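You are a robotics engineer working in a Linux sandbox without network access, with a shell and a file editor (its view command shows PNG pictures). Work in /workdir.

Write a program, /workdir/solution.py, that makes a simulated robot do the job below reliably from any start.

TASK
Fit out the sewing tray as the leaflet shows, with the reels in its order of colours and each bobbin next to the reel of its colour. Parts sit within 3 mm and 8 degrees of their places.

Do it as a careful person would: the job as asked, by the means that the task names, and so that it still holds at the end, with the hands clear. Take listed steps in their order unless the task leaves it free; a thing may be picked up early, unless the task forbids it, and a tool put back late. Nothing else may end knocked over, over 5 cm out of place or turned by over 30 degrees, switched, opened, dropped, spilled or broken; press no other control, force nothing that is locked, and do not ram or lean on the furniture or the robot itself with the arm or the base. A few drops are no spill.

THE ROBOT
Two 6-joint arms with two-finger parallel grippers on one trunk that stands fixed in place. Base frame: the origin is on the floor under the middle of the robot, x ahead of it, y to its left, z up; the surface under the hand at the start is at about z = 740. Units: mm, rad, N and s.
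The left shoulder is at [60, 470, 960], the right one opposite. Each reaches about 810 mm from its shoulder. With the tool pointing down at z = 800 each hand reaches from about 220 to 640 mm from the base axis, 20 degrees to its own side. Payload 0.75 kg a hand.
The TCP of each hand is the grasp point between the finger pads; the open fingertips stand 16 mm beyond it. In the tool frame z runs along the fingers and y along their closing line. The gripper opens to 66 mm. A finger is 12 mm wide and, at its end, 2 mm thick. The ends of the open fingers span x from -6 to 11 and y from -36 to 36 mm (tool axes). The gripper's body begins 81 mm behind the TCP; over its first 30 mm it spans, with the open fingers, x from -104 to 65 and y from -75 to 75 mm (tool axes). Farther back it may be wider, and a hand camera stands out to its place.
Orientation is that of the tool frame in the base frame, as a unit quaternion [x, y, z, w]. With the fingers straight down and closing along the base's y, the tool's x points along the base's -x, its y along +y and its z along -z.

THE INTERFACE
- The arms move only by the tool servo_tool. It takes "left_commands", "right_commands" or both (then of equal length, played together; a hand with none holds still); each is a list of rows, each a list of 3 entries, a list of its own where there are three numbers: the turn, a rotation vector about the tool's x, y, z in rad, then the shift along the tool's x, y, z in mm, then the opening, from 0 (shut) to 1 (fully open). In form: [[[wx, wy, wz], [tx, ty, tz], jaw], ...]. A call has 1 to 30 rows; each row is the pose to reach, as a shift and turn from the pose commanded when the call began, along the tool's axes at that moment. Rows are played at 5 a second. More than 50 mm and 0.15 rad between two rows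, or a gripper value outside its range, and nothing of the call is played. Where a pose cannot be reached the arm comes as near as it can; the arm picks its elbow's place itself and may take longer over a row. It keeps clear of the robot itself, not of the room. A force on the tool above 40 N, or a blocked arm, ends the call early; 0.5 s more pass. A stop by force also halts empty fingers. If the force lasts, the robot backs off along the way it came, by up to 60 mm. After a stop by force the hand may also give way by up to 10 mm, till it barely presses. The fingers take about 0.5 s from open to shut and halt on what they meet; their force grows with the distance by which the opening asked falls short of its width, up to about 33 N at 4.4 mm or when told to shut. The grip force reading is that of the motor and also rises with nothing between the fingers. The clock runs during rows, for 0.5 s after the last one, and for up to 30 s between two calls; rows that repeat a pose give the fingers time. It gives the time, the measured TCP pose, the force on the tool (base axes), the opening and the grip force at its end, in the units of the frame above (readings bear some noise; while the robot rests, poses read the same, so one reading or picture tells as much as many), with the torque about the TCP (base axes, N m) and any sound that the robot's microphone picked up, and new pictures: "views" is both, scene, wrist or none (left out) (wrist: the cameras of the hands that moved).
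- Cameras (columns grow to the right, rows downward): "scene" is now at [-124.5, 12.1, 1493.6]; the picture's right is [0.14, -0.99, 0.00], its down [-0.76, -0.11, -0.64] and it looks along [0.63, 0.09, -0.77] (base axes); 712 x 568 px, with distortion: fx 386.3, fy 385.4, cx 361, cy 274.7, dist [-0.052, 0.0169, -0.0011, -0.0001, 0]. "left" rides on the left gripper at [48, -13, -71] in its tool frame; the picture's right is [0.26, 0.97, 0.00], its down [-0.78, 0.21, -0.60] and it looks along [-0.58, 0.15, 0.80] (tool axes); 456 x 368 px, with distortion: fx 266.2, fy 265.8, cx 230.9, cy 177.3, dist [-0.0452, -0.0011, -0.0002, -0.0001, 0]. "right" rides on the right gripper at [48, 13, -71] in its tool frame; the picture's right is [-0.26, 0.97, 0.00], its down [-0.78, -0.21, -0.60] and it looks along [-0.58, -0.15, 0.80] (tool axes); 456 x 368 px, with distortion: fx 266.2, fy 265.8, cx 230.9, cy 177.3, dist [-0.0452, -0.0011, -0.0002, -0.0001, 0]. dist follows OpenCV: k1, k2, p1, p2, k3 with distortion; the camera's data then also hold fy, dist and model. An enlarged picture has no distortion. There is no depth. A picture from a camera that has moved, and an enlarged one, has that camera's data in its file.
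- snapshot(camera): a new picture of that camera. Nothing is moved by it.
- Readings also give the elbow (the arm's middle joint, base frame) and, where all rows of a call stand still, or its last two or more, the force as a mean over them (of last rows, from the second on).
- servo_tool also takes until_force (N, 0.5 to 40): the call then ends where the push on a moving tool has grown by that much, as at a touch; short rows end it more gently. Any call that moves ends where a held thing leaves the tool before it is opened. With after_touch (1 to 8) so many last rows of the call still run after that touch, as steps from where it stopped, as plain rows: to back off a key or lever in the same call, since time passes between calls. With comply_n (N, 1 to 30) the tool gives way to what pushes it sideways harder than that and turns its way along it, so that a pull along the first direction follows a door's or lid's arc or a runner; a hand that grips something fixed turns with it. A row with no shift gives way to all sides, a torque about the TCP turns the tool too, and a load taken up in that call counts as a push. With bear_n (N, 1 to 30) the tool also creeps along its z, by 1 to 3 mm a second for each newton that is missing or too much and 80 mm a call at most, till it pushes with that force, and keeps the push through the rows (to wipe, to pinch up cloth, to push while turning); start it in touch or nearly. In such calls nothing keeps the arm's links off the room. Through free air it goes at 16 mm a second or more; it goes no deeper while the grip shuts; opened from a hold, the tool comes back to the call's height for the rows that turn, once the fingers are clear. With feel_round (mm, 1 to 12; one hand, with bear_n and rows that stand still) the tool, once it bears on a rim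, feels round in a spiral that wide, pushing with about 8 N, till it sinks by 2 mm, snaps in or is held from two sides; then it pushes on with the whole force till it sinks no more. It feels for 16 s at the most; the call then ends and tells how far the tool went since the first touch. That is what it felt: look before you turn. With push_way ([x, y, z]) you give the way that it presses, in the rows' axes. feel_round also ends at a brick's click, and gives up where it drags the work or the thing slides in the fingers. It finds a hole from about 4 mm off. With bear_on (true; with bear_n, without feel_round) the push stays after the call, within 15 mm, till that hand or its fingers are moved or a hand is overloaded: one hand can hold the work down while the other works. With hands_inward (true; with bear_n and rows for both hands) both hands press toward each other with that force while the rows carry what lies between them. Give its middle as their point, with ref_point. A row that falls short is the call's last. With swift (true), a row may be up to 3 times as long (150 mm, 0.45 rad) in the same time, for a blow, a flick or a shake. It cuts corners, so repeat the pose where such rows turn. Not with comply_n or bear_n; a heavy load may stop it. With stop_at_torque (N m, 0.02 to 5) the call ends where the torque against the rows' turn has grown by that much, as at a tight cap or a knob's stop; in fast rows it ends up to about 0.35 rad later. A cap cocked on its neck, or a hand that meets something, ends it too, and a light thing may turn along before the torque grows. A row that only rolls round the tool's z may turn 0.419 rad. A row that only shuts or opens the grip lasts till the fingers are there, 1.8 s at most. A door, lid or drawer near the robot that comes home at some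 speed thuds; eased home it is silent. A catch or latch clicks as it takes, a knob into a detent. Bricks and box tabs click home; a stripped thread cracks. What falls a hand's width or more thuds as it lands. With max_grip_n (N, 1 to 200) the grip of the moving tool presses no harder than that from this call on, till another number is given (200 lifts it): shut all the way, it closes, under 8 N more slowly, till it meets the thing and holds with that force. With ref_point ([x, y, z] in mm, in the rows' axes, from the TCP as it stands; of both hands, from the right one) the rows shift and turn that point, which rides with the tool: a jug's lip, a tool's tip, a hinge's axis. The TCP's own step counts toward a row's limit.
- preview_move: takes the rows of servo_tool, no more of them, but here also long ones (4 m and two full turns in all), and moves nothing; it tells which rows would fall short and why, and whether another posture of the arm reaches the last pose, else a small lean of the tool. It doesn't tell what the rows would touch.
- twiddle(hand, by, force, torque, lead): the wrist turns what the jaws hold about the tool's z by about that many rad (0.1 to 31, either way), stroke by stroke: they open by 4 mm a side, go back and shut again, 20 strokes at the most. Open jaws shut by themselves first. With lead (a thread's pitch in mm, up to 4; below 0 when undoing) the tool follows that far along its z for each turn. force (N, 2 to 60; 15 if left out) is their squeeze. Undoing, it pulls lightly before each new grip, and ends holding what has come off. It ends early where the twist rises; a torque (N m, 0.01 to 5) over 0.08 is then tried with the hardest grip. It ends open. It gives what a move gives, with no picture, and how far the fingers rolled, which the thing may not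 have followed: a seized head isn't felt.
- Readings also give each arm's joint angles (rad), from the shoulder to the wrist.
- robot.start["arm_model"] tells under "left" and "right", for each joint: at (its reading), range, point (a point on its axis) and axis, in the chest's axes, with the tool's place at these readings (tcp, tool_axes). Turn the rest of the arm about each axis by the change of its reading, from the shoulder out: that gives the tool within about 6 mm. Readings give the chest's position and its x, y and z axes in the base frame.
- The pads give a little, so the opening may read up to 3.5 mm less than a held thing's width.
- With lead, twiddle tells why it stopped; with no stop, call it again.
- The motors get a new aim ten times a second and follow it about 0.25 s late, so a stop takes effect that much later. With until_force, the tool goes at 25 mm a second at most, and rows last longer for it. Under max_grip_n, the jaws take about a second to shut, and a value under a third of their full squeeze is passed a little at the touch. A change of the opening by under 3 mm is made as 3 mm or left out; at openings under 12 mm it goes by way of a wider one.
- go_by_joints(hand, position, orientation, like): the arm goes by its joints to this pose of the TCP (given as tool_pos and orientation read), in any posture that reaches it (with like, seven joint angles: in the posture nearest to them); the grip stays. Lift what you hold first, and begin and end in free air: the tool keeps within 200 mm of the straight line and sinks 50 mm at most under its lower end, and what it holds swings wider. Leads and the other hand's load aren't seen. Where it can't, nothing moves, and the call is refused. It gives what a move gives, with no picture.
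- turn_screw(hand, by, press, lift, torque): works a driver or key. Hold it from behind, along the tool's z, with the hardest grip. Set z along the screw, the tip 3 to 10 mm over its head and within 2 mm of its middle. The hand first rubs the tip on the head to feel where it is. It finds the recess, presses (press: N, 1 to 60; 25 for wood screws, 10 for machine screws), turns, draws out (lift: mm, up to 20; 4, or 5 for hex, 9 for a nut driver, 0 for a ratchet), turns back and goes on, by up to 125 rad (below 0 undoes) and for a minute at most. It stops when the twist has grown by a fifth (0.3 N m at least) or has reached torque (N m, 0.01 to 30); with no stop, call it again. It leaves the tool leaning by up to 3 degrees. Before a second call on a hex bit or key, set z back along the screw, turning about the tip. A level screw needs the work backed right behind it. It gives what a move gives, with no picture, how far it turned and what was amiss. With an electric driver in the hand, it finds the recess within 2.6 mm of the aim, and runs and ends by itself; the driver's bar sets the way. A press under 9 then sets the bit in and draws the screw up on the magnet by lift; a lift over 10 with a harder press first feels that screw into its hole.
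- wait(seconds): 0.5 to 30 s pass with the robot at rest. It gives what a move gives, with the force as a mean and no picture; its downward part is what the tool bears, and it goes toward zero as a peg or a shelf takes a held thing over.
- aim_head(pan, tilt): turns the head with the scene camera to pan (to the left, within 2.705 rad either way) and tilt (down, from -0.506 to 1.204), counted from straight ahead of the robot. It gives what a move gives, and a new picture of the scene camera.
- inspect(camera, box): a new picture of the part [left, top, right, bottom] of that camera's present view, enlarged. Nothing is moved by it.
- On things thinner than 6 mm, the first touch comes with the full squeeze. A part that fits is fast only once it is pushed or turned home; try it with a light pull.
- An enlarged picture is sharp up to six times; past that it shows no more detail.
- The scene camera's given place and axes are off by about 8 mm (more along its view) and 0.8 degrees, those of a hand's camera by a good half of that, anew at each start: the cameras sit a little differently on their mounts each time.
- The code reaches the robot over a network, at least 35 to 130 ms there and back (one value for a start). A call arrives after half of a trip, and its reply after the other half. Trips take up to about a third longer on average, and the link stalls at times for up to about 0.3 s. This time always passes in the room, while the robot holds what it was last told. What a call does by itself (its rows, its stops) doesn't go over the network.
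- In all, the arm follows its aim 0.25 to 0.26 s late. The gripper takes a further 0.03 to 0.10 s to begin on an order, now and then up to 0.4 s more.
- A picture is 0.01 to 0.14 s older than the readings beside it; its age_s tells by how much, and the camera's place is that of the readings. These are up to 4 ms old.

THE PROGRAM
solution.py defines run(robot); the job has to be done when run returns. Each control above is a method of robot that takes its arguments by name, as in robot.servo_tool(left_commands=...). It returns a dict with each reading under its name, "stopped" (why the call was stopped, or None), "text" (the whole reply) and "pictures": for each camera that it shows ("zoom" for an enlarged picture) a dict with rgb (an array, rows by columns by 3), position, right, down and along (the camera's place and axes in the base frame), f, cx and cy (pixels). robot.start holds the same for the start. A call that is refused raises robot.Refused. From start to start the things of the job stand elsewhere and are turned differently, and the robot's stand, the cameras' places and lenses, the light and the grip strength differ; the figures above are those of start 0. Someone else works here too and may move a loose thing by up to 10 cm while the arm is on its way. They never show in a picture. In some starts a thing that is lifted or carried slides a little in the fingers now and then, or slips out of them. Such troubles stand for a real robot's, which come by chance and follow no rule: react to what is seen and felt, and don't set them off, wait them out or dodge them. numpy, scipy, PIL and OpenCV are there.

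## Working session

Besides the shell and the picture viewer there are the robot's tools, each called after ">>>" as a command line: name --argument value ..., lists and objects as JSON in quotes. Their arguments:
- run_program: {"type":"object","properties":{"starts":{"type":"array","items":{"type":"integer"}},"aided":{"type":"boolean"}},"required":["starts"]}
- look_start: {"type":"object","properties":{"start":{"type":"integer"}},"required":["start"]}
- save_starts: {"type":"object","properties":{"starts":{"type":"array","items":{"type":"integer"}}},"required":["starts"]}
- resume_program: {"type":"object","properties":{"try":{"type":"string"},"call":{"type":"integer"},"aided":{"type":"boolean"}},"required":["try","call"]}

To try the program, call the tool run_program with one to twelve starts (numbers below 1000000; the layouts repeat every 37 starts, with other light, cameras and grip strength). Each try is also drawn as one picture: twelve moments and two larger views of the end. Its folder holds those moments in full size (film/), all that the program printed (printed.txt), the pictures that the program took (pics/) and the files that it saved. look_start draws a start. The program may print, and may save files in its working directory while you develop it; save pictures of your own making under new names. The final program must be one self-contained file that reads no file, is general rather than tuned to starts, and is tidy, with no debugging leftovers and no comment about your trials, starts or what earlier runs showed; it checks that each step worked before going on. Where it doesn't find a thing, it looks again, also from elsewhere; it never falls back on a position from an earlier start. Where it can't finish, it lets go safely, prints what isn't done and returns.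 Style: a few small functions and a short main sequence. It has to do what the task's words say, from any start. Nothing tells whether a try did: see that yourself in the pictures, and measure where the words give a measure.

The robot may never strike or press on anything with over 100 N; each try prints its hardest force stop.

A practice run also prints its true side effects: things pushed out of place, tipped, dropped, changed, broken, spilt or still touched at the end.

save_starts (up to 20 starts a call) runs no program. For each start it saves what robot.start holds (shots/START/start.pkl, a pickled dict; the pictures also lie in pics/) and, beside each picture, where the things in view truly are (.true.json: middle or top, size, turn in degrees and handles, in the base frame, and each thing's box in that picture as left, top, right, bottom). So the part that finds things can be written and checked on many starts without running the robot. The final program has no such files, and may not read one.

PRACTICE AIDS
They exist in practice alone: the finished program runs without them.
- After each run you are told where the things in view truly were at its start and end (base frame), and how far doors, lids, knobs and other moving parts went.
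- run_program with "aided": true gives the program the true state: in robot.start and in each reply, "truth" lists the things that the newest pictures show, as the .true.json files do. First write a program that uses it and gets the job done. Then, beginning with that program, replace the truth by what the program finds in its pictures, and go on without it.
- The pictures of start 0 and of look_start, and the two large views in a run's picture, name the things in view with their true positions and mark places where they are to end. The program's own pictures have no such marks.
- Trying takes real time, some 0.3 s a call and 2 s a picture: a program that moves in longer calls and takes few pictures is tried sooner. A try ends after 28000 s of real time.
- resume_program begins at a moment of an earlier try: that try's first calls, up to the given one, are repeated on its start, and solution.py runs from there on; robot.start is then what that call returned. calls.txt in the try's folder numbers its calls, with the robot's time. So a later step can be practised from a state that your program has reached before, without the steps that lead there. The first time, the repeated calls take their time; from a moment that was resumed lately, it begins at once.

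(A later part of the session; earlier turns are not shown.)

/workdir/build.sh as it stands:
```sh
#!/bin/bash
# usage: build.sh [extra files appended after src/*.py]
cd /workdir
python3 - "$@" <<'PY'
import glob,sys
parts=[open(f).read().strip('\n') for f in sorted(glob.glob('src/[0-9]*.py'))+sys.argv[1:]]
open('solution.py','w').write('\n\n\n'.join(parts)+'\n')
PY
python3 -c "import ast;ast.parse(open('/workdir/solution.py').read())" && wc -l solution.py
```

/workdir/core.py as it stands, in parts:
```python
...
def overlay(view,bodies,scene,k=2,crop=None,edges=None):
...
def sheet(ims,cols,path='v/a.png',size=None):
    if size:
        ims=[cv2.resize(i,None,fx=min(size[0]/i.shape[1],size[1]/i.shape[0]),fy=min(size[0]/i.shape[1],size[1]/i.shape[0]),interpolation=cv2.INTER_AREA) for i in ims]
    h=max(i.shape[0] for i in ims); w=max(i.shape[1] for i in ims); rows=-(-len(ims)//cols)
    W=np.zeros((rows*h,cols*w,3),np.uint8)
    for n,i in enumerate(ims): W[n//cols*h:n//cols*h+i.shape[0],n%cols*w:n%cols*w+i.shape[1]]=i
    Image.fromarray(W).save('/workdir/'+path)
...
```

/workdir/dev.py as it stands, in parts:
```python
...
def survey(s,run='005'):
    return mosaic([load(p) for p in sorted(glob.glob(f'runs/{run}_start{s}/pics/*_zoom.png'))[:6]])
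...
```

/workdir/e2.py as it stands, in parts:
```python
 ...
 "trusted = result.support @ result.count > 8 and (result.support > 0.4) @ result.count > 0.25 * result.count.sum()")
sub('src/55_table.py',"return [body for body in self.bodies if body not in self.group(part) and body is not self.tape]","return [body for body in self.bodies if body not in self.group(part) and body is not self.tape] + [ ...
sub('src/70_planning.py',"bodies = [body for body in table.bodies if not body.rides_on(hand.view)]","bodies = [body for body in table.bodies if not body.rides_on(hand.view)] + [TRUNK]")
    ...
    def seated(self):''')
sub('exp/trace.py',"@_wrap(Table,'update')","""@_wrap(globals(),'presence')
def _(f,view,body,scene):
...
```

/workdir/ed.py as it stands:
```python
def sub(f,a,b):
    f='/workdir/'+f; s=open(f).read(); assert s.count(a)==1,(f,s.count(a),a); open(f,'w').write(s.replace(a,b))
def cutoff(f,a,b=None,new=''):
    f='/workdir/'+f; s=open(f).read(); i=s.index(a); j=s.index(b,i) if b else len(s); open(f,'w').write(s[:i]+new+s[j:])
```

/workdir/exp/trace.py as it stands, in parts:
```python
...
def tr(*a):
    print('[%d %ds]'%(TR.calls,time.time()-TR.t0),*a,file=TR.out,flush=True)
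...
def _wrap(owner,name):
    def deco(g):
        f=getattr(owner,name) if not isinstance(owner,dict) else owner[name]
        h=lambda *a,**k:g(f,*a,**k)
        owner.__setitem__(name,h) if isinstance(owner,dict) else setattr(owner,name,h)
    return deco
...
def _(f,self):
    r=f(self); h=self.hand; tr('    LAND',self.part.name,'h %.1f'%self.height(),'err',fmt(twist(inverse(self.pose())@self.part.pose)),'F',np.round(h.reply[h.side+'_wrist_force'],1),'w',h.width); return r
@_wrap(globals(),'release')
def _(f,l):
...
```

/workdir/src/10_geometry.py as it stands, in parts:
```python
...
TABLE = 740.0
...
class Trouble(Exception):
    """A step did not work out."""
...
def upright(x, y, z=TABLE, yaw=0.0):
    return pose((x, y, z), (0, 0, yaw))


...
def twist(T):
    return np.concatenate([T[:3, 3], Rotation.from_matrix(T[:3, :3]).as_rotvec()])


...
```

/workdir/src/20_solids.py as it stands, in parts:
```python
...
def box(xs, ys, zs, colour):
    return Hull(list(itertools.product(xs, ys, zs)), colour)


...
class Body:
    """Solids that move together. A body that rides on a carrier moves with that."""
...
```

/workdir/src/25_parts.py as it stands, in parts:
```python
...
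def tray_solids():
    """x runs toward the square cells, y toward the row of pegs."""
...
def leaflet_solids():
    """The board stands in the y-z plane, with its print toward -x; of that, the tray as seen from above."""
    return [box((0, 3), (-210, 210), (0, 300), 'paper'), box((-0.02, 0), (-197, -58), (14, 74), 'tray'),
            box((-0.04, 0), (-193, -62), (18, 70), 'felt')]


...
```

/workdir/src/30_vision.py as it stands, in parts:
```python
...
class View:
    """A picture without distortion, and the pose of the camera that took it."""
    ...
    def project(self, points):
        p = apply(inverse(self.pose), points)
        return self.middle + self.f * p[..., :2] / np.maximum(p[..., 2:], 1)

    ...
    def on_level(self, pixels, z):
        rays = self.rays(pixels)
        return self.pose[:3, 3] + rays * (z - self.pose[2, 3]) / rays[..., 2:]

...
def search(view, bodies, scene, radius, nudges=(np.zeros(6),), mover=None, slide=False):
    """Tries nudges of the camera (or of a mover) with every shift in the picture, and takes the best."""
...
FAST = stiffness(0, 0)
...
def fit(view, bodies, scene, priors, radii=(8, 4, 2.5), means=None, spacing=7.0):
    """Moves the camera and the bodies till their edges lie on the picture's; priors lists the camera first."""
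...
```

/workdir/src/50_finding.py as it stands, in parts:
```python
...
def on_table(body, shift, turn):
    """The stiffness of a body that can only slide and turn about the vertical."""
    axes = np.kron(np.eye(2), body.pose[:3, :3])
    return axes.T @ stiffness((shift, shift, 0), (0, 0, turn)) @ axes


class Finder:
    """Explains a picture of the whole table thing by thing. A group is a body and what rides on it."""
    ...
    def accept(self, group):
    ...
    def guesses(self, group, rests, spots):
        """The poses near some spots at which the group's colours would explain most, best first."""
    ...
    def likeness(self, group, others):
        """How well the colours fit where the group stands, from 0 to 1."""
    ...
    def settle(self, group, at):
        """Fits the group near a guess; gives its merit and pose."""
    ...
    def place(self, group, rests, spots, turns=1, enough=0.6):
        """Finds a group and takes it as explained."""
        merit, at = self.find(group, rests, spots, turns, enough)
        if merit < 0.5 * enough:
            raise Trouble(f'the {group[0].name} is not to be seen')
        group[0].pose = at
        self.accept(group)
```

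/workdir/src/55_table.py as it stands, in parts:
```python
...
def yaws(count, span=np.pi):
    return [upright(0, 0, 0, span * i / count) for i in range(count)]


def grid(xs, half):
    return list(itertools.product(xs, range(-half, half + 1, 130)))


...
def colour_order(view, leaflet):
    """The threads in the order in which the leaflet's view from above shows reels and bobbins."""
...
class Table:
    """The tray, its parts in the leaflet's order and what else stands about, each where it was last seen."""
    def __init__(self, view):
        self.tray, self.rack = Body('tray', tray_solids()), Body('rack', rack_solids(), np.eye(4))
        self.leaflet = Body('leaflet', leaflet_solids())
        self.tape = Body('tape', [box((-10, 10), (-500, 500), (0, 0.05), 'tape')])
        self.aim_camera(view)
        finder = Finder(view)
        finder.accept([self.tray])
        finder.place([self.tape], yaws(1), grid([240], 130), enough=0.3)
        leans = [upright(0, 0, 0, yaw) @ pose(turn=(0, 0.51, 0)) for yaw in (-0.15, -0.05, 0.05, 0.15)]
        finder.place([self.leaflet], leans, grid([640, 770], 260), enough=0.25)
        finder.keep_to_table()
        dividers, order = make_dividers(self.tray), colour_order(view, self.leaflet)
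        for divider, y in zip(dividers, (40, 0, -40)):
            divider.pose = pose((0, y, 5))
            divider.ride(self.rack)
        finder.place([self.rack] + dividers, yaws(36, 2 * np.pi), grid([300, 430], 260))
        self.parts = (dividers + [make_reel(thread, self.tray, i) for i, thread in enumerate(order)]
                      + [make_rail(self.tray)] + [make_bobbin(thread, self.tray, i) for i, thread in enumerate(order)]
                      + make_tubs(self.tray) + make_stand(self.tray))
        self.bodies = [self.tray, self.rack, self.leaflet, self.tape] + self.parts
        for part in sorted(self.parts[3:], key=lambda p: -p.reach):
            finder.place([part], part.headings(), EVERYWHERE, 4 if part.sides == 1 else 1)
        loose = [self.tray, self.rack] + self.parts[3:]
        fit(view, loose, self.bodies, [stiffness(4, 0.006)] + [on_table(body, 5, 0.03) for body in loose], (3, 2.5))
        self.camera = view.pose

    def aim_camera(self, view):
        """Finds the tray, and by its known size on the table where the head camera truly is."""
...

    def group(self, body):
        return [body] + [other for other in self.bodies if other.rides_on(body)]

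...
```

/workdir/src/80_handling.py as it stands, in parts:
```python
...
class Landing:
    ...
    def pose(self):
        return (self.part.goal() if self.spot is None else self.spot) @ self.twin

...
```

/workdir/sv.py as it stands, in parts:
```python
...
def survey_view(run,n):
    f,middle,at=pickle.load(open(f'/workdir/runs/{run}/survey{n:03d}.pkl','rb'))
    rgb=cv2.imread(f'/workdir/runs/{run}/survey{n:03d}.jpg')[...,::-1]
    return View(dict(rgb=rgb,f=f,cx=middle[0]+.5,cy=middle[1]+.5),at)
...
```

>>> run_program --starts '[0,2,4,5,6,7,8,11]' --aided true

```text
start 0: the program ran to its end; ended at 114 s after 43 calls; force stops 0; side effects: st long is still touched; picture: runs/016_start0/film.png
truly, at the start (base frame, mm): sewing tray middle [480.0, 100.0, 761.0], turned -91.0 degrees; long divider middle [364.0, 67.0, 757.0], turned -84.0 degrees; short divider middle [284.0, 59.0, 757.0], turned -84.0 degrees; short divider middle [324.0, 63.0, 757.0], turned -84.0 degrees; bobbin rail middle [346.0, 525.0, 761.0], turned -167.0 degrees; cotton reel middle [410.0, 390.0, 761.0], turned 17.0 degrees; wound bobbin middle [308.0, 262.0, 746.0], turned 93.0 degrees; cotton reel middle [620.0, 275.0, 761.0], turned -129.0 degrees; wound bobbin middle [587.0, 490.0, 746.0], turned -151.0 degrees; cotton reel middle [538.0, 439.0, 761.0], turned 149.0 degrees; wound bobbin middle [555.0, 307.0, 746.0], turned -76.0 degrees; cotton reel middle [616.0, 222.0, 761.0], turned -99.0 degrees; wound bobbin middle [376.0, 294.0, 746.0], turned 25.0 degrees; cotton reel middle [520.0, 359.0, 761.0], turned 148.0 degrees; wound bobbin middle [269.0, 333.0, 746.0], turned 115.0 degrees; pincushion middle [300.0, -249.0, 765.0], turned 45.0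 degrees
truly, at the end (base frame, mm): sewing tray middle [480.0, 100.0, 761.0], turned -91.0 degrees; long divider middle [483.0, 99.0, 834.0], turned -91.0 degrees; short divider middle [285.0, 59.0, 757.0], turned -84.0 degrees; short divider middle [324.0, 63.0, 757.0], turned -84.0 degrees; bobbin rail middle [346.0, 525.0, 761.0], turned -167.0 degrees; cotton reel middle [410.0, 390.0, 761.0], turned 17.0 degrees; wound bobbin middle [308.0, 262.0, 746.0], turned 93.0 degrees; cotton reel middle [620.0, 275.0, 761.0], turned -129.0 degrees; wound bobbin middle [587.0, 490.0, 746.0], turned -151.0 degrees; cotton reel middle [538.0, 439.0, 761.0], turned 149.0 degrees; wound bobbin middle [555.0, 307.0, 746.0], turned -76.0 degrees; cotton reel middle [616.0, 222.0, 761.0], turned -99.0 degrees; wound bobbin middle [376.0, 294.0, 746.0], turned 25.0 degrees; cotton reel middle [520.0, 359.0, 761.0], turned 148.0 degrees; wound bobbin middle [269.0, 333.0, 746.0], turned 115.0 degrees; pincushion middle [300.0, -249.0, 765.0], turned 45.0 degrees
        ~~~^^^^^^^^^^^^^^^^^^^^^^^^^^^^^^^^^^^^^^^^^^^^^^^^^^^^^^^
  File "solution.py", line 1590, in <genexpr>
    if landing.entry and max(seen.get(body, 0) for body in table.group(table.tray)) < 0.35:
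                             ^^^^^^^^
AttributeError: 'NoneType' object has no attribute 'get'

start 2: the program ran to its end; ended at 112 s after 42 calls; force stops 0; side effects: st long is still touched; picture: runs/016_start2/film.png
truly, at the start (base frame, mm): sewing tray middle [556.0, -110.0, 761.0], turned -86.0 degrees; long divider middle [382.0, -166.0, 757.0], turned -77.0 degrees; short divider middle [304.0, -184.0, 757.0], turned -77.0 degrees; short divider middle [343.0, -175.0, 757.0], turned -77.0 degrees; bobbin rail middle [322.0, 148.0, 761.0], turned -100.0 degrees; cotton reel middle [397.0, 90.0, 761.0], turned -142.0 degrees; wound bobbin middle [394.0, 162.0, 746.0], turned -89.0 degrees; cotton reel middle [537.0, 85.0, 761.0], turned 19.0 degrees; wound bobbin middle [555.0, 319.0, 746.0], turned -107.0 degrees; cotton reel middle [638.0, 218.0, 761.0], turned -60.0 degrees; wound bobbin middle [474.0, 191.0, 746.0], turned -14.0 degrees; cotton reel middle [525.0, 142.0, 761.0], turned 78.0 degrees; wound bobbin middle [443.0, 113.0, 746.0], turned -170.0 degrees; cotton reel middle [567.0, 225.0, 761.0], turned -123.0 degrees; wound bobbin middle [385.0, 267.0, 746.0], turned 63.0 degrees; pincushion middle [291.0, -518.0, 765.0], turned -129.0 degrees
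truly, at the end (base frame, mm): sewing tray middle [556.0, -110.0, 761.0], turned -86.0 degrees; long divider middle [557.0, -111.0, 833.0], turned -86.0 degrees; short divider middle [304.0, -184.0, 757.0], turned -77.0 degrees; short divider middle [343.0, -175.0, 757.0], turned -77.0 degrees; bobbin rail middle [322.0, 148.0, 761.0], turned -100.0 degrees; cotton reel middle [397.0, 90.0, 761.0], turned -142.0 degrees; wound bobbin middle [394.0, 162.0, 746.0], turned -89.0 degrees; cotton reel middle [537.0, 85.0, 761.0], turned 19.0 degrees; wound bobbin middle [555.0, 319.0, 746.0], turned -107.0 degrees; cotton reel middle [638.0, 218.0, 761.0], turned -60.0 degrees; wound bobbin middle [474.0, 191.0, 746.0], turned -14.0 degrees; cotton reel middle [525.0, 142.0, 761.0], turned 78.0 degrees; wound bobbin middle [443.0, 113.0, 746.0], turned -170.0 degrees; cotton reel middle [567.0, 225.0, 761.0], turned -123.0 degrees; wound bobbin middle [385.0, 267.0, 746.0], turned 63.0 degrees; pincushion middle [291.0, -518.0, 765.0], turned -129.0 degrees
        ~~~^^^^^^^^^^^^^^^^^^^^^^^^^^^^^^^^^^^^^^^^^^^^^^^^^^^^^^^
  File "solution.py", line 1590, in <genexpr>
    if landing.entry and max(seen.get(body, 0) for body in table.group(table.tray)) < 0.35:
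                             ^^^^^^^^
AttributeError: 'NoneType' object has no attribute 'get'

start 4: the program ran to its end; ended at 111 s after 42 calls; force stops 0; side effects: st long is still touched; st long does not stay where it was left; picture: runs/016_start4/film.png
truly, at the start (base frame, mm): sewing tray middle [549.0, 20.0, 761.0], turned -94.0 degrees; long divider middle [367.0, 110.0, 757.0], turned -88.0 degrees; short divider middle [287.0, 107.0, 757.0], turned -88.0 degrees; short divider middle [327.0, 109.0, 757.0], turned -88.0 degrees; bobbin rail middle [320.0, 325.0, 761.0], turned -96.0 degrees; cotton reel middle [500.0, 275.0, 761.0], turned -90.0 degrees; wound bobbin middle [415.0, 249.0, 746.0], turned 58.0 degrees; cotton reel middle [635.0, 282.0, 761.0], turned -45.0 degrees; wound bobbin middle [568.0, 478.0, 746.0], turned -91.0 degrees; cotton reel middle [741.0, 318.0, 761.0], turned 45.0 degrees; wound bobbin middle [563.0, 369.0, 746.0], turned -167.0 degrees; cotton reel middle [438.0, 193.0, 761.0], turned -140.0 degrees; wound bobbin middle [427.0, 294.0, 746.0], turned -71.0 degrees; cotton reel middle [688.0, 242.0, 761.0], turned -30.0 degrees; wound bobbin middle [475.0, 421.0, 746.0], turned 98.0 degrees; pincushion middle [576.0, -219.0, 765.0], turned -142.0 degrees
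truly, at the end (base frame, mm): sewing tray middle [549.0, 20.0, 761.0], turned -94.0 degrees; long divider middle [552.0, 21.0, 837.0], turned -94.0 degrees; short divider middle [287.0, 107.0, 757.0], turned -88.0 degrees; short divider middle [327.0, 109.0, 757.0], turned -88.0 degrees; bobbin rail middle [320.0, 325.0, 761.0], turned -96.0 degrees; cotton reel middle [500.0, 275.0, 761.0], turned -90.0 degrees; wound bobbin middle [415.0, 249.0, 746.0], turned 58.0 degrees; cotton reel middle [635.0, 282.0, 761.0], turned -45.0 degrees; wound bobbin middle [568.0, 478.0, 746.0], turned -91.0 degrees; cotton reel middle [741.0, 318.0, 761.0], turned 45.0 degrees; wound bobbin middle [563.0, 369.0, 746.0], turned -167.0 degrees; cotton reel middle [438.0, 193.0, 761.0], turned -140.0 degrees; wound bobbin middle [427.0, 294.0, 746.0], turned -71.0 degrees; cotton reel middle [688.0, 242.0, 761.0], turned -30.0 degrees; wound bobbin middle [475.0, 421.0, 746.0], turned 98.0 degrees; pincushion middle [576.0, -219.0, 765.0], turned -142.0 degrees
        ~~~^^^^^^^^^^^^^^^^^^^^^^^^^^^^^^^^^^^^^^^^^^^^^^^^^^^^^^^
  File "solution.py", line 1590, in <genexpr>
    if landing.entry and max(seen.get(body, 0) for body in table.group(table.tray)) < 0.35:
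                             ^^^^^^^^
AttributeError: 'NoneType' object has no attribute 'get'

start 5: the program ran to its end; ended at 115 s after 42 calls; force stops 0; side effects: st long is still touched; picture: runs/016_start5/film.png
truly, at the start (base frame, mm): sewing tray middle [544.0, -21.0, 761.0], turned -69.0 degrees; long divider middle [381.0, 3.0, 757.0], turned -86.0 degrees; short divider middle [302.0, -3.0, 757.0], turned -86.0 degrees; short divider middle [341.0, 0.0, 757.0], turned -86.0 degrees; bobbin rail middle [282.0, 170.0, 761.0], turned 85.0 degrees; cotton reel middle [569.0, 272.0, 761.0], turned 116.0 degrees; wound bobbin middle [342.0, 246.0, 746.0], turned 172.0 degrees; cotton reel middle [658.0, 201.0, 761.0], turned -62.0 degrees; wound bobbin middle [569.0, 383.0, 746.0], turned -49.0 degrees; cotton reel middle [729.0, 345.0, 761.0], turned 170.0 degrees; wound bobbin middle [427.0, 175.0, 746.0], turned 73.0 degrees; cotton reel middle [539.0, 220.0, 761.0], turned 116.0 degrees; wound bobbin middle [422.0, 260.0, 746.0], turned 83.0 degrees; cotton reel middle [664.0, 334.0, 761.0], turned -87.0 degrees; wound bobbin middle [298.0, 331.0, 746.0], turned 11.0 degrees; pincushion middle [400.0, -366.0, 765.0], turned -88.0 degrees
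truly, at the end (base frame, mm): sewing tray middle [544.0, -21.0, 761.0], turned -69.0 degrees; long divider middle [548.0, -20.0, 834.0], turned -68.0 degrees; short divider middle [302.0, -3.0, 757.0], turned -85.0 degrees; short divider middle [342.0, 0.0, 757.0], turned -85.0 degrees; bobbin rail middle [282.0, 170.0, 761.0], turned 85.0 degrees; cotton reel middle [569.0, 272.0, 761.0], turned 116.0 degrees; wound bobbin middle [342.0, 246.0, 746.0], turned 172.0 degrees; cotton reel middle [658.0, 201.0, 761.0], turned -62.0 degrees; cotton reel middle [729.0, 345.0, 761.0], turned 170.0 degrees; wound bobbin middle [427.0, 175.0, 746.0], turned 73.0 degrees; cotton reel middle [539.0, 220.0, 761.0], turned 116.0 degrees; wound bobbin middle [422.0, 260.0, 746.0], turned 83.0 degrees; wound bobbin middle [298.0, 331.0, 746.0], turned 11.0 degrees; pincushion middle [400.0, -366.0, 765.0], turned -88.0 degrees; button canister middle [547.0, -302.0, 764.0], turned 80.0 degrees; ribbon roll middle [329.0, -111.0, 761.0], turned -91.0 degrees
        ~~~^^^^^^^^^^^^^^^^^^^^^^^^^^^^^^^^^^^^^^^^^^^^^^^^^^^^^^^
  File "solution.py", line 1590, in <genexpr>
    if landing.entry and max(seen.get(body, 0) for body in table.group(table.tray)) < 0.35:
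                             ^^^^^^^^
AttributeError: 'NoneType' object has no attribute 'get'

start 6: the program ran to its end; ended at 115 s after 44 calls; force stops 0; side effects: st long is still touched; picture: runs/016_start6/film.png
truly, at the start (base frame, mm): sewing tray middle [589.0, -51.0, 761.0], turned -95.0 degrees; long divider middle [398.0, -104.0, 757.0], turned -82.0 degrees; short divider middle [319.0, -115.0, 757.0], turned -82.0 degrees; short divider middle [358.0, -109.0, 757.0], turned -82.0 degrees; bobbin rail middle [331.0, 155.0, 761.0], turned 64.0 degrees; cotton reel middle [457.0, 186.0, 761.0], turned 110.0 degrees; wound bobbin middle [478.0, 249.0, 746.0], turned -120.0 degrees; cotton reel middle [687.0, 147.0, 761.0], turned 38.0 degrees; wound bobbin middle [452.0, 369.0, 746.0], turned -144.0 degrees; cotton reel middle [601.0, 317.0, 761.0], turned -1.0 degrees; wound bobbin middle [552.0, 251.0, 746.0], turned 171.0 degrees; cotton reel middle [547.0, 193.0, 761.0], turned 171.0 degrees; wound bobbin middle [477.0, -43.0, 746.0], turned 115.0 degrees; cotton reel middle [611.0, 185.0, 761.0], turned -73.0 degrees; wound bobbin middle [414.0, 253.0, 746.0], turned -89.0 degrees; pincushion middle [453.0, -448.0, 765.0], turned -163.0 degrees
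truly, at the end (base frame, mm): sewing tray middle [589.0, -51.0, 761.0], turned -95.0 degrees; long divider middle [589.0, -53.0, 833.0], turned -95.0 degrees; short divider middle [318.0, -115.0, 757.0], turned -82.0 degrees; short divider middle [358.0, -110.0, 757.0], turned -82.0 degrees; bobbin rail middle [331.0, 155.0, 761.0], turned 64.0 degrees; cotton reel middle [457.0, 186.0, 761.0], turned 110.0 degrees; wound bobbin middle [478.0, 249.0, 746.0], turned -120.0 degrees; cotton reel middle [687.0, 147.0, 761.0], turned 38.0 degrees; wound bobbin middle [452.0, 369.0, 746.0], turned -144.0 degrees; cotton reel middle [601.0, 317.0, 761.0], turned -1.0 degrees; wound bobbin middle [552.0, 251.0, 746.0], turned 171.0 degrees; cotton reel middle [547.0, 193.0, 761.0], turned 171.0 degrees; wound bobbin middle [477.0, -43.0, 746.0], turned 115.0 degrees; cotton reel middle [611.0, 185.0, 761.0], turned -73.0 degrees; wound bobbin middle [414.0, 253.0, 746.0], turned -89.0 degrees; pincushion middle [453.0, -448.0, 765.0], turned -163.0 degrees
        ~~~^^^^^^^^^^^^^^^^^^^^^^^^^^^^^^^^^^^^^^^^^^^^^^^^^^^^^^^
  File "solution.py", line 1590, in <genexpr>
    if landing.entry and max(seen.get(body, 0) for body in table.group(table.tray)) < 0.35:
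                             ^^^^^^^^
AttributeError: 'NoneType' object has no attribute 'get'

start 7: the program ran to its end; ended at 114 s after 43 calls; force stops 0; side effects: st long is still touched; picture: runs/016_start7/film.png
truly, at the start (base frame, mm): sewing tray middle [556.0, 46.0, 761.0], turned -85.0 degrees; long divider middle [399.0, 36.0, 757.0], turned -97.0 degrees; short divider middle [319.0, 46.0, 757.0], turned -97.0 degrees; short divider middle [359.0, 41.0, 757.0], turned -97.0 degrees; bobbin rail middle [351.0, 280.0, 761.0], turned 112.0 degrees; cotton reel middle [673.0, 408.0, 761.0], turned -106.0 degrees; wound bobbin middle [461.0, 259.0, 746.0], turned 80.0 degrees; cotton reel middle [636.0, 262.0, 761.0], turned 112.0 degrees; wound bobbin middle [608.0, 398.0, 746.0], turned -143.0 degrees; cotton reel middle [734.0, 463.0, 761.0], turned 25.0 degrees; wound bobbin middle [564.0, 331.0, 746.0], turned -18.0 degrees; cotton reel middle [615.0, 339.0, 761.0], turned 118.0 degrees; wound bobbin middle [514.0, 266.0, 746.0], turned 16.0 degrees; cotton reel middle [546.0, 394.0, 761.0], turned -101.0 degrees; wound bobbin middle [491.0, 393.0, 746.0], turned 85.0 degrees; pincushion middle [591.0, -211.0, 765.0], turned -110.0 degrees
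truly, at the end (base frame, mm): sewing tray middle [556.0, 46.0, 761.0], turned -85.0 degrees; long divider middle [557.0, 46.0, 834.0], turned -84.0 degrees; short divider middle [319.0, 46.0, 757.0], turned -97.0 degrees; short divider middle [359.0, 41.0, 757.0], turned -97.0 degrees; bobbin rail middle [351.0, 280.0, 761.0], turned 112.0 degrees; cotton reel middle [673.0, 408.0, 761.0], turned -106.0 degrees; wound bobbin middle [461.0, 259.0, 746.0], turned 80.0 degrees; cotton reel middle [636.0, 262.0, 761.0], turned 112.0 degrees; wound bobbin middle [608.0, 398.0, 746.0], turned -143.0 degrees; cotton reel middle [734.0, 463.0, 761.0], turned 25.0 degrees; wound bobbin middle [564.0, 331.0, 746.0], turned -18.0 degrees; cotton reel middle [615.0, 339.0, 761.0], turned 118.0 degrees; wound bobbin middle [514.0, 266.0, 746.0], turned 16.0 degrees; cotton reel middle [546.0, 394.0, 761.0], turned -101.0 degrees; wound bobbin middle [491.0, 393.0, 746.0], turned 85.0 degrees; pincushion middle [591.0, -211.0, 765.0], turned -110.0 degrees
        ~~~^^^^^^^^^^^^^^^^^^^^^^^^^^^^^^^^^^^^^^^^^^^^^^^^^^^^^^^
  File "solution.py", line 1590, in <genexpr>
    if landing.entry and max(seen.get(body, 0) for body in table.group(table.tray)) < 0.35:
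                             ^^^^^^^^
AttributeError: 'NoneType' object has no attribute 'get'

start 8: the program ran to its end; ended at 7 s after 9 calls; force stops 0; side effects: none; picture: runs/016_start8/film.png
truly, at the start (base frame, mm): sewing tray middle [543.0, -109.0, 761.0], turned -83.0 degrees; long divider middle [406.0, -188.0, 757.0], turned -95.0 degrees; short divider middle [327.0, -181.0, 757.0], turned -95.0 degrees; short divider middle [366.0, -184.0, 757.0], turned -95.0 degrees; bobbin rail middle [322.0, 22.0, 761.0], turned -89.0 degrees; cotton reel middle [563.0, 114.0, 761.0], turned -174.0 degrees; wound bobbin middle [483.0, 82.0, 746.0], turned 91.0 degrees; cotton reel middle [504.0, 212.0, 761.0], turned 88.0 degrees; wound bobbin middle [523.0, 427.0, 746.0], turned -119.0 degrees; cotton reel middle [575.0, 328.0, 761.0], turned -139.0 degrees; wound bobbin middle [352.0, 197.0, 746.0], turned 164.0 degrees; cotton reel middle [654.0, 138.0, 761.0], turned 103.0 degrees; wound bobbin middle [402.0, 79.0, 746.0], turned 34.0 degrees; cotton reel middle [599.0, 181.0, 761.0], turned 58.0 degrees; wound bobbin middle [373.0, 125.0, 746.0], turned -134.0 degrees; pincushion middle [512.0, -405.0, 765.0], turned 86.0 degrees
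truly, at the end (base frame, mm): sewing tray middle [543.0, -109.0, 761.0], turned -83.0 degrees; long divider middle [406.0, -188.0, 757.0], turned -95.0 degrees; short divider middle [327.0, -181.0, 757.0], turned -95.0 degrees; short divider middle [366.0, -184.0, 757.0], turned -95.0 degrees; bobbin rail middle [322.0, 22.0, 761.0], turned -89.0 degrees; cotton reel middle [563.0, 114.0, 761.0], turned -174.0 degrees; wound bobbin middle [483.0, 82.0, 746.0], turned 91.0 degrees; cotton reel middle [504.0, 212.0, 761.0], turned 88.0 degrees; wound bobbin middle [523.0, 427.0, 746.0], turned -119.0 degrees; cotton reel middle [575.0, 328.0, 761.0], turned -139.0 degrees; wound bobbin middle [352.0, 197.0, 746.0], turned 164.0 degrees; cotton reel middle [654.0, 138.0, 761.0], turned 103.0 degrees; wound bobbin middle [402.0, 79.0, 746.0], turned 34.0 degrees; cotton reel middle [599.0, 181.0, 761.0], turned 58.0 degrees; wound bobbin middle [373.0, 125.0, 746.0], turned -134.0 degrees; pincushion middle [512.0, -405.0, 765.0], turned 86.0 degrees
 finder.place([self.leaflet], leans, grid([640, 770], 260), enough=0.25)
    ~~~~~~~~~~~~^^^^^^^^^^^^^^^^^^^^^^^^^^^^^^^^^^^^^^^^^^^^^^^^^^^^^^^^^^^
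  File "solution.py", line 888, in place
    raise Trouble(f'the {group[0].name} is not to be seen')
<run_path>.Trouble: the leaflet is not to be seen

start 11: the program ran to its end; ended at 7 s after 9 calls; force stops 0; side effects: none; picture: runs/016_start11/film.png
truly, at the start (base frame, mm): sewing tray middle [530.0, -68.0, 761.0], turned 108.0 degrees; long divider middle [384.0, 30.0, 757.0], turned -85.0 degrees; short divider middle [304.0, 22.0, 757.0], turned -85.0 degrees; short divider middle [344.0, 26.0, 757.0], turned -85.0 degrees; bobbin rail middle [482.0, 387.0, 761.0], turned 177.0 degrees; cotton reel middle [553.0, 312.0, 761.0], turned 45.0 degrees; wound bobbin middle [302.0, 155.0, 746.0], turned -109.0 degrees; cotton reel middle [591.0, 161.0, 761.0], turned 42.0 degrees; wound bobbin middle [540.0, 257.0, 746.0], turned 113.0 degrees; cotton reel middle [680.0, 357.0, 761.0], turned 159.0 degrees; wound bobbin middle [459.0, 277.0, 746.0], turned 81.0 degrees; cotton reel middle [520.0, 203.0, 761.0], turned 106.0 degrees; wound bobbin middle [446.0, 166.0, 746.0], turned 114.0 degrees; cotton reel middle [633.0, 224.0, 761.0], turned 58.0 degrees; wound bobbin middle [488.0, 157.0, 746.0], turned 109.0 degrees; pincushion middle [359.0, -451.0, 765.0], turned -155.0 degrees
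truly, at the end (base frame, mm): sewing tray middle [530.0, -68.0, 761.0], turned 108.0 degrees; long divider middle [384.0, 30.0, 757.0], turned -85.0 degrees; short divider middle [304.0, 22.0, 757.0], turned -85.0 degrees; short divider middle [344.0, 26.0, 757.0], turned -85.0 degrees; bobbin rail middle [482.0, 387.0, 761.0], turned 177.0 degrees; cotton reel middle [553.0, 312.0, 761.0], turned 45.0 degrees; wound bobbin middle [302.0, 155.0, 746.0], turned -109.0 degrees; cotton reel middle [591.0, 161.0, 761.0], turned 42.0 degrees; wound bobbin middle [540.0, 257.0, 746.0], turned 113.0 degrees; cotton reel middle [680.0, 357.0, 761.0], turned 159.0 degrees; wound bobbin middle [459.0, 277.0, 746.0], turned 81.0 degrees; cotton reel middle [520.0, 203.0, 761.0], turned 106.0 degrees; wound bobbin middle [446.0, 166.0, 746.0], turned 114.0 degrees; cotton reel middle [633.0, 224.0, 761.0], turned 58.0 degrees; wound bobbin middle [488.0, 157.0, 746.0], turned 109.0 degrees; pincushion middle [359.0, -451.0, 765.0], turned -155.0 degrees
 finder.place([self.leaflet], leans, grid([640, 770], 260), enough=0.25)
    ~~~~~~~~~~~~^^^^^^^^^^^^^^^^^^^^^^^^^^^^^^^^^^^^^^^^^^^^^^^^^^^^^^^^^^^
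  File "solution.py", line 888, in place
    raise Trouble(f'the {group[0].name} is not to be seen')
<run_path>.Trouble: the leaflet is not to be seen
```

```bash
cd /workdir; export OMP_NUM_THREADS=1; python3 - <<'E'
from ed import *
sub('exp/trace.py',"    f(self); h=self.hand; tr('    LAND'","    r=f(self); h=self.hand; tr('    LAND'")
sub('exp/trace.py',"'w',h.width)\n@_wrap(globals(),'release')","'w',h.width); return r\n@_wrap(globals(),'release')")
E
cat t23.py; cat > t44.py <<'E'
from sv import *
ims=[]
for run in ('016_start8','016_start11'):
    v=survey_view(run,1); T=Table.__new__(Table); T.tray=Body('tray',tray_solids()); T.leaflet=Body('leaflet',leaflet_solids()); T.tape=Body('tape',[box((-10,10),(-500,500),(0,0.05),'tape')])
    T.aim_camera(v); F=Finder(v); F.accept([T.tray]); F.place([T.tape],yaws(1),grid([240],130),enough=0.3)
    leans=[upright(0,0,0,yaw)@pose(turn=(0,0.51,0)) for yaw in (-0.15,-0.05,0.05,0.15)]
    G=F.guesses([T.leaflet],leans,grid([640,770],260)); print(len(G))
    for g in G[:4]:
        m,at=F.settle([T.leaflet],g); print(twist(g),'%.2f'%m,twist(at),'%.2f'%F.likeness([T.leaflet],F.known))
    T.leaflet.pose=F.settle([T.leaflet],G[0])[1] if G else np.eye(4)
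    ims.append(overlay(v,[T.leaflet],[T.leaflet,T.tray],1))
sheet(ims,1,size=(1300,700))
E
python3 t44.py
```

```text
from core import *
from multiprocessing import Pool
_place=Finder.place; _find=Finder.find; o=[]
def find(self,g,*a,**k):
    r=_find(self,g,*a,**k); o.append(f'{r[0]:.2f}'[1:]); return r
Finder.find=find
def one(s):
    v=View(survey(s)); t0=time.time(); o.clear()
    W=Table(v); T=truth(s); e=[np.round(b.centre()[:2]-t['centre'][:2]) for b,t in ((W.tray,T[0]),(W.parts[0],T[1]),(W.parts[8],T[4]))]
    print(s,' '.join(o),int(time.time()-t0),*e,''.join(p.name[0] for p in W.parts[3:8]),flush=True)
    return W
if __name__=='__main__':
    with Pool(2) as p: R=p.map(one,range(12))
    pickle.dump(R,open('v/tables.pkl','wb')); print([p.name for p in sorted(R[0].parts[3:],key=lambda p:-p.reach)])
18
[ 708.21 -121.7   740.     -0.01    0.51    0.05] 0.00 [ 698.52 -128.82  740.     -0.03    0.51    0.1 ] 0.00
[ 696.38 -127.47  740.     -0.04    0.51    0.15] 0.00 [ 698.5  -128.84  740.     -0.03    0.51    0.1 ] 0.00
[ 744.72 -127.84  740.      0.04    0.51   -0.15] 0.00 [ 698.57 -128.94  740.     -0.03    0.51    0.1 ] 0.00
[ 836.79 -127.25  740.     -0.04    0.51    0.15] 0.00 [ 839.64 -115.19  740.     -0.03    0.51    0.11] 0.00
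29
[822.03  60.79 740.    -0.04   0.51   0.15] 0.06 [826.81  69.82 740.    -0.02   0.51   0.07] 0.32
[822.93  59.26 740.    -0.04   0.51   0.15] 0.06 [827.04  70.12 740.    -0.02   0.51   0.07] 0.32
[836.68  59.53 740.    -0.01   0.51   0.05] 0.11 [837.44  72.56 740.    -0.02   0.51   0.07] 0.30
[836.73  66.66 740.     0.01   0.51  -0.05] 0.08 [825.88  63.18 740.     0.     0.51  -0.01] 0.32
```

View /workdir/v/a.png

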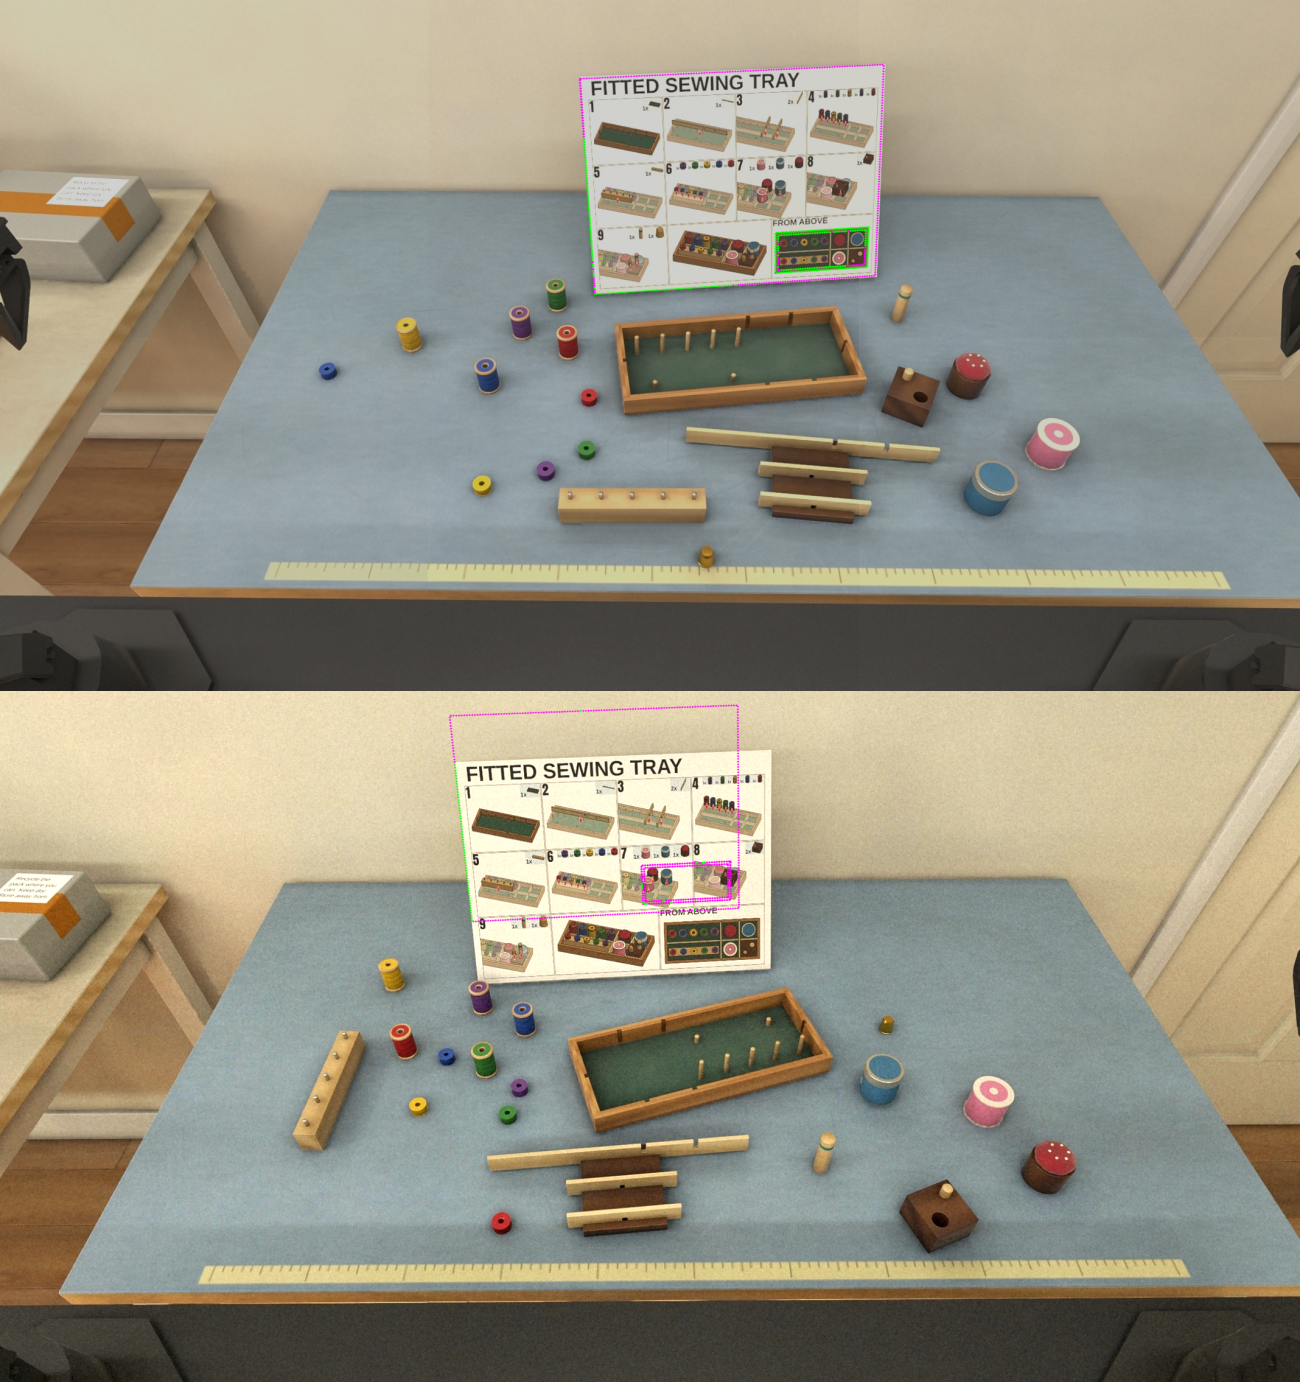

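```bash
cd /workdir; export OMP_NUM_THREADS=1; python3 - <<'E'
from ed import *
sub('src/55_table.py',"""        leans = [upright(0, 0, 0, yaw) @ pose(turn=(0, 0.51, 0)) for yaw in (-0.15, -0.05, 0.05, 0.15)]
        finder.place([self.leaflet], leans, grid([640, 770], 260), enough=0.25)
""","""        self.find_leaflet(finder)
""")
sub('src/55_table.py',"    def group(self, body):",'''    def find_leaflet(self, finder):
        """Finds the leaflet by its edges, since its paper may look like the wall."""
        leaflet, scene, guesses, found = self.leaflet, [self.leaflet] + finder.known, [], []
        for spot, yaw in itertools.product(grid([690, 770], 260), (-0.12, -0.04, 0.04, 0.12)):
            leaflet.pose = upright(*spot, TABLE, yaw) @ pose(turn=(0, 0.51, 0))
            guesses.append((search(finder.levels[4], [leaflet], scene, 21, mover=leaflet), leaflet.pose))
        for _, at in sorted(guesses, key=lambda f: -f[0])[:6]:
            foot = finder.view.on_level(finder.view.project(at[:3, 3]), TABLE)
            finder.settle([leaflet], pose(foot - at[:3, 3]) @ at)
            found.append((fit(finder.view, [leaflet], scene, [FAST, on_table(leaflet, 5, 0.03)], (3,)).support[0], leaflet.pose))
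        support, leaflet.pose = max(found, key=lambda f: f[0])
        if support < 0.25:
            raise Trouble('the leaflet is not to be seen')
        finder.accept([leaflet])

    def group(self, body):''')
E
cat > t45.py <<'E'
from sv import *
from multiprocessing import Pool
import glob
_fit=fit
def one(run):
    v=View(survey(run)) if isinstance(run,int) else survey_view(run,1)
    T=Table.__new__(Table); T.tray=Body('tray',tray_solids()); T.leaflet=Body('leaflet',leaflet_solids()); T.tape=Body('tape',[box((-10,10),(-500,500),(0,0.05),'tape')])
    T.aim_camera(v); F=Finder(v); F.accept([T.tray]); F.place([T.tape],yaws(1),grid([240],130),enough=0.3); t0=time.time()
    try: T.find_leaflet(F)
    except Trouble as e: print(e)
    s=fit(v,[T.leaflet],[T.leaflet,T.tray],[FAST,on_table(T.leaflet,5,0.03)],(3,)).support[0]
    print(run,'%.2f'%s,twist(T.leaflet.pose),'%.1fs'%(time.time()-t0),''.join(c[0] for c in colour_order(v,T.leaflet)),flush=True)
if __name__=='__main__':
    with Pool(2) as p: p.map(one,list(range(12))+[os.path.basename(r) for r in sorted(glob.glob('runs/01[46]_start*'))])
E
sed -i 's/^import glob$/import glob,os/' t45.py; python3 t45.py
```

```text
3 0.81 [ 741.73 -120.86  740.      0.01    0.51   -0.02] 0.8s rbygp
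0 0.77 [693.93 122.36 740.    -0.01   0.51   0.05] 0.8s rbygp
4 0.74 [696.06 -37.89 740.     0.01   0.51  -0.02] 0.8s rbygp
1 0.79 [700.8  -53.77 740.     0.02   0.51  -0.08] 0.8s rbygp
5 0.74 [ 688.19 -112.51  740.      0.01    0.51   -0.03] 0.9s rbygp
2 0.77 [ 702.09 -117.02  740.     -0.      0.51    0.  ] 0.8s rbygp
6 0.80 [743.88   4.55 740.    -0.01   0.51   0.05] 0.8s rbygp
9 0.71 [684.18 -24.42 740.     0.02   0.51  -0.07] 0.9s rbygp
7 0.75 [688.14  37.76 740.    -0.02   0.51   0.06] 0.8s rbygp
10 0.75 [ 705.1  -106.47  740.      0.01    0.51   -0.04] 0.9s rbygp
8 0.72 [ 698.08 -129.4   740.     -0.03    0.51    0.1 ] 0.9s rbygp
11 0.68 [687.92  37.56 740.    -0.02   0.51   0.07] 0.8s rbygp
014_start1 0.73 [700.76 -53.97 740.     0.02   0.51  -0.08] 0.8s rbygp
016_start11 0.67 [687.26  37.2  740.    -0.02   0.51   0.08] 0.8s rbygp
014_start3 0.73 [ 741.83 -121.03  740.      0.      0.51   -0.02] 0.8s rbygp
016_start2 0.73 [ 702.9  -117.18  740.     -0.      0.51    0.01] 0.8s rbygp
016_start0 0.75 [694.   121.89 740.    -0.01   0.51   0.05] 0.8s rbygp
016_start4 0.71 [696.74 -38.27 740.     0.01   0.51  -0.02] 0.8s rbygp
016_start5 0.69 [ 689.02 -112.47  740.      0.01    0.51   -0.03] 0.9s rbygp
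016_start8 0.71 [ 698.51 -128.83  740.     -0.03    0.51    0.1 ] 0.9s rbygp
016_start6 0.71 [744.31   4.56 740.    -0.01   0.51   0.04] 0.8s rbygp
016_start7 0.71 [687.91  37.8  740.    -0.01   0.51   0.06] 0.8s rbygp
```

```bash
cd /workdir; export OMP_NUM_THREADS=1; cat > t46.py <<'E'
from sv import *
from multiprocessing import Pool
import glob,os,sys
_find=Finder.find; o=[]
def find(self,g,*a,**k):
    r=_find(self,g,*a,**k); o.append(f'{r[0]:.2f}'[1:]); return r
Finder.find=find
def one(run):
    o.clear(); t0=time.time()
    try: W=Table(survey_view(run,1))
    except Trouble as e: print(e)
    print(run,' '.join(o),int(time.time()-t0),flush=True)
if __name__=='__main__':
    with Pool(2) as p: p.map(one,[os.path.basename(r) for r in sorted(glob.glob('runs/'+sys.argv[1]))])
E
python3 t46.py '016_start*'; ./build.sh exp/trace.py
```

```text
016_start11 .45 .95 .86 .67 .93 .81 .75 .87 .75 .87 .78 .62 .85 .82 .71 .94 .93 .83 .90 .94 9
016_start0 .79 .97 .87 .71 .97 .75 .80 .86 .89 .92 .80 .63 .89 .86 .83 .97 .95 .91 .96 .95 9
016_start2 .75 .92 .92 .72 .96 .69 .85 .89 .91 .88 .78 .71 .86 .85 .80 .97 .97 .94 .96 .96 8
016_start4 .59 .95 .87 .66 .87 .76 .80 .90 .88 .87 .78 .68 .86 .84 .73 .95 .96 .59 .95 .95 8
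016_start5 .41 .96 .91 .86 .91 .80 .56 .92 .93 .90 .80 .52 .86 .86 .84 .96 .95 .82 .95 .94 8
016_start6 .47 .82 .81 .78 .95 .84 .78 .89 .88 .89 .76 .66 .84 .86 .85 .95 .97 .67 .96 .96 8
016_start7 .85 .80 .89 .81 .85 .79 .86 .91 .93 .88 .82 .60 .86 .87 .86 .96 .93 .90 .95 .95 8
016_start8 .65 .96 .90 .78 .98 .87 .85 .85 .87 .89 .78 .59 .87 .87 .77 .96 .96 .81 .96 .96 8
1787 solution.py
```

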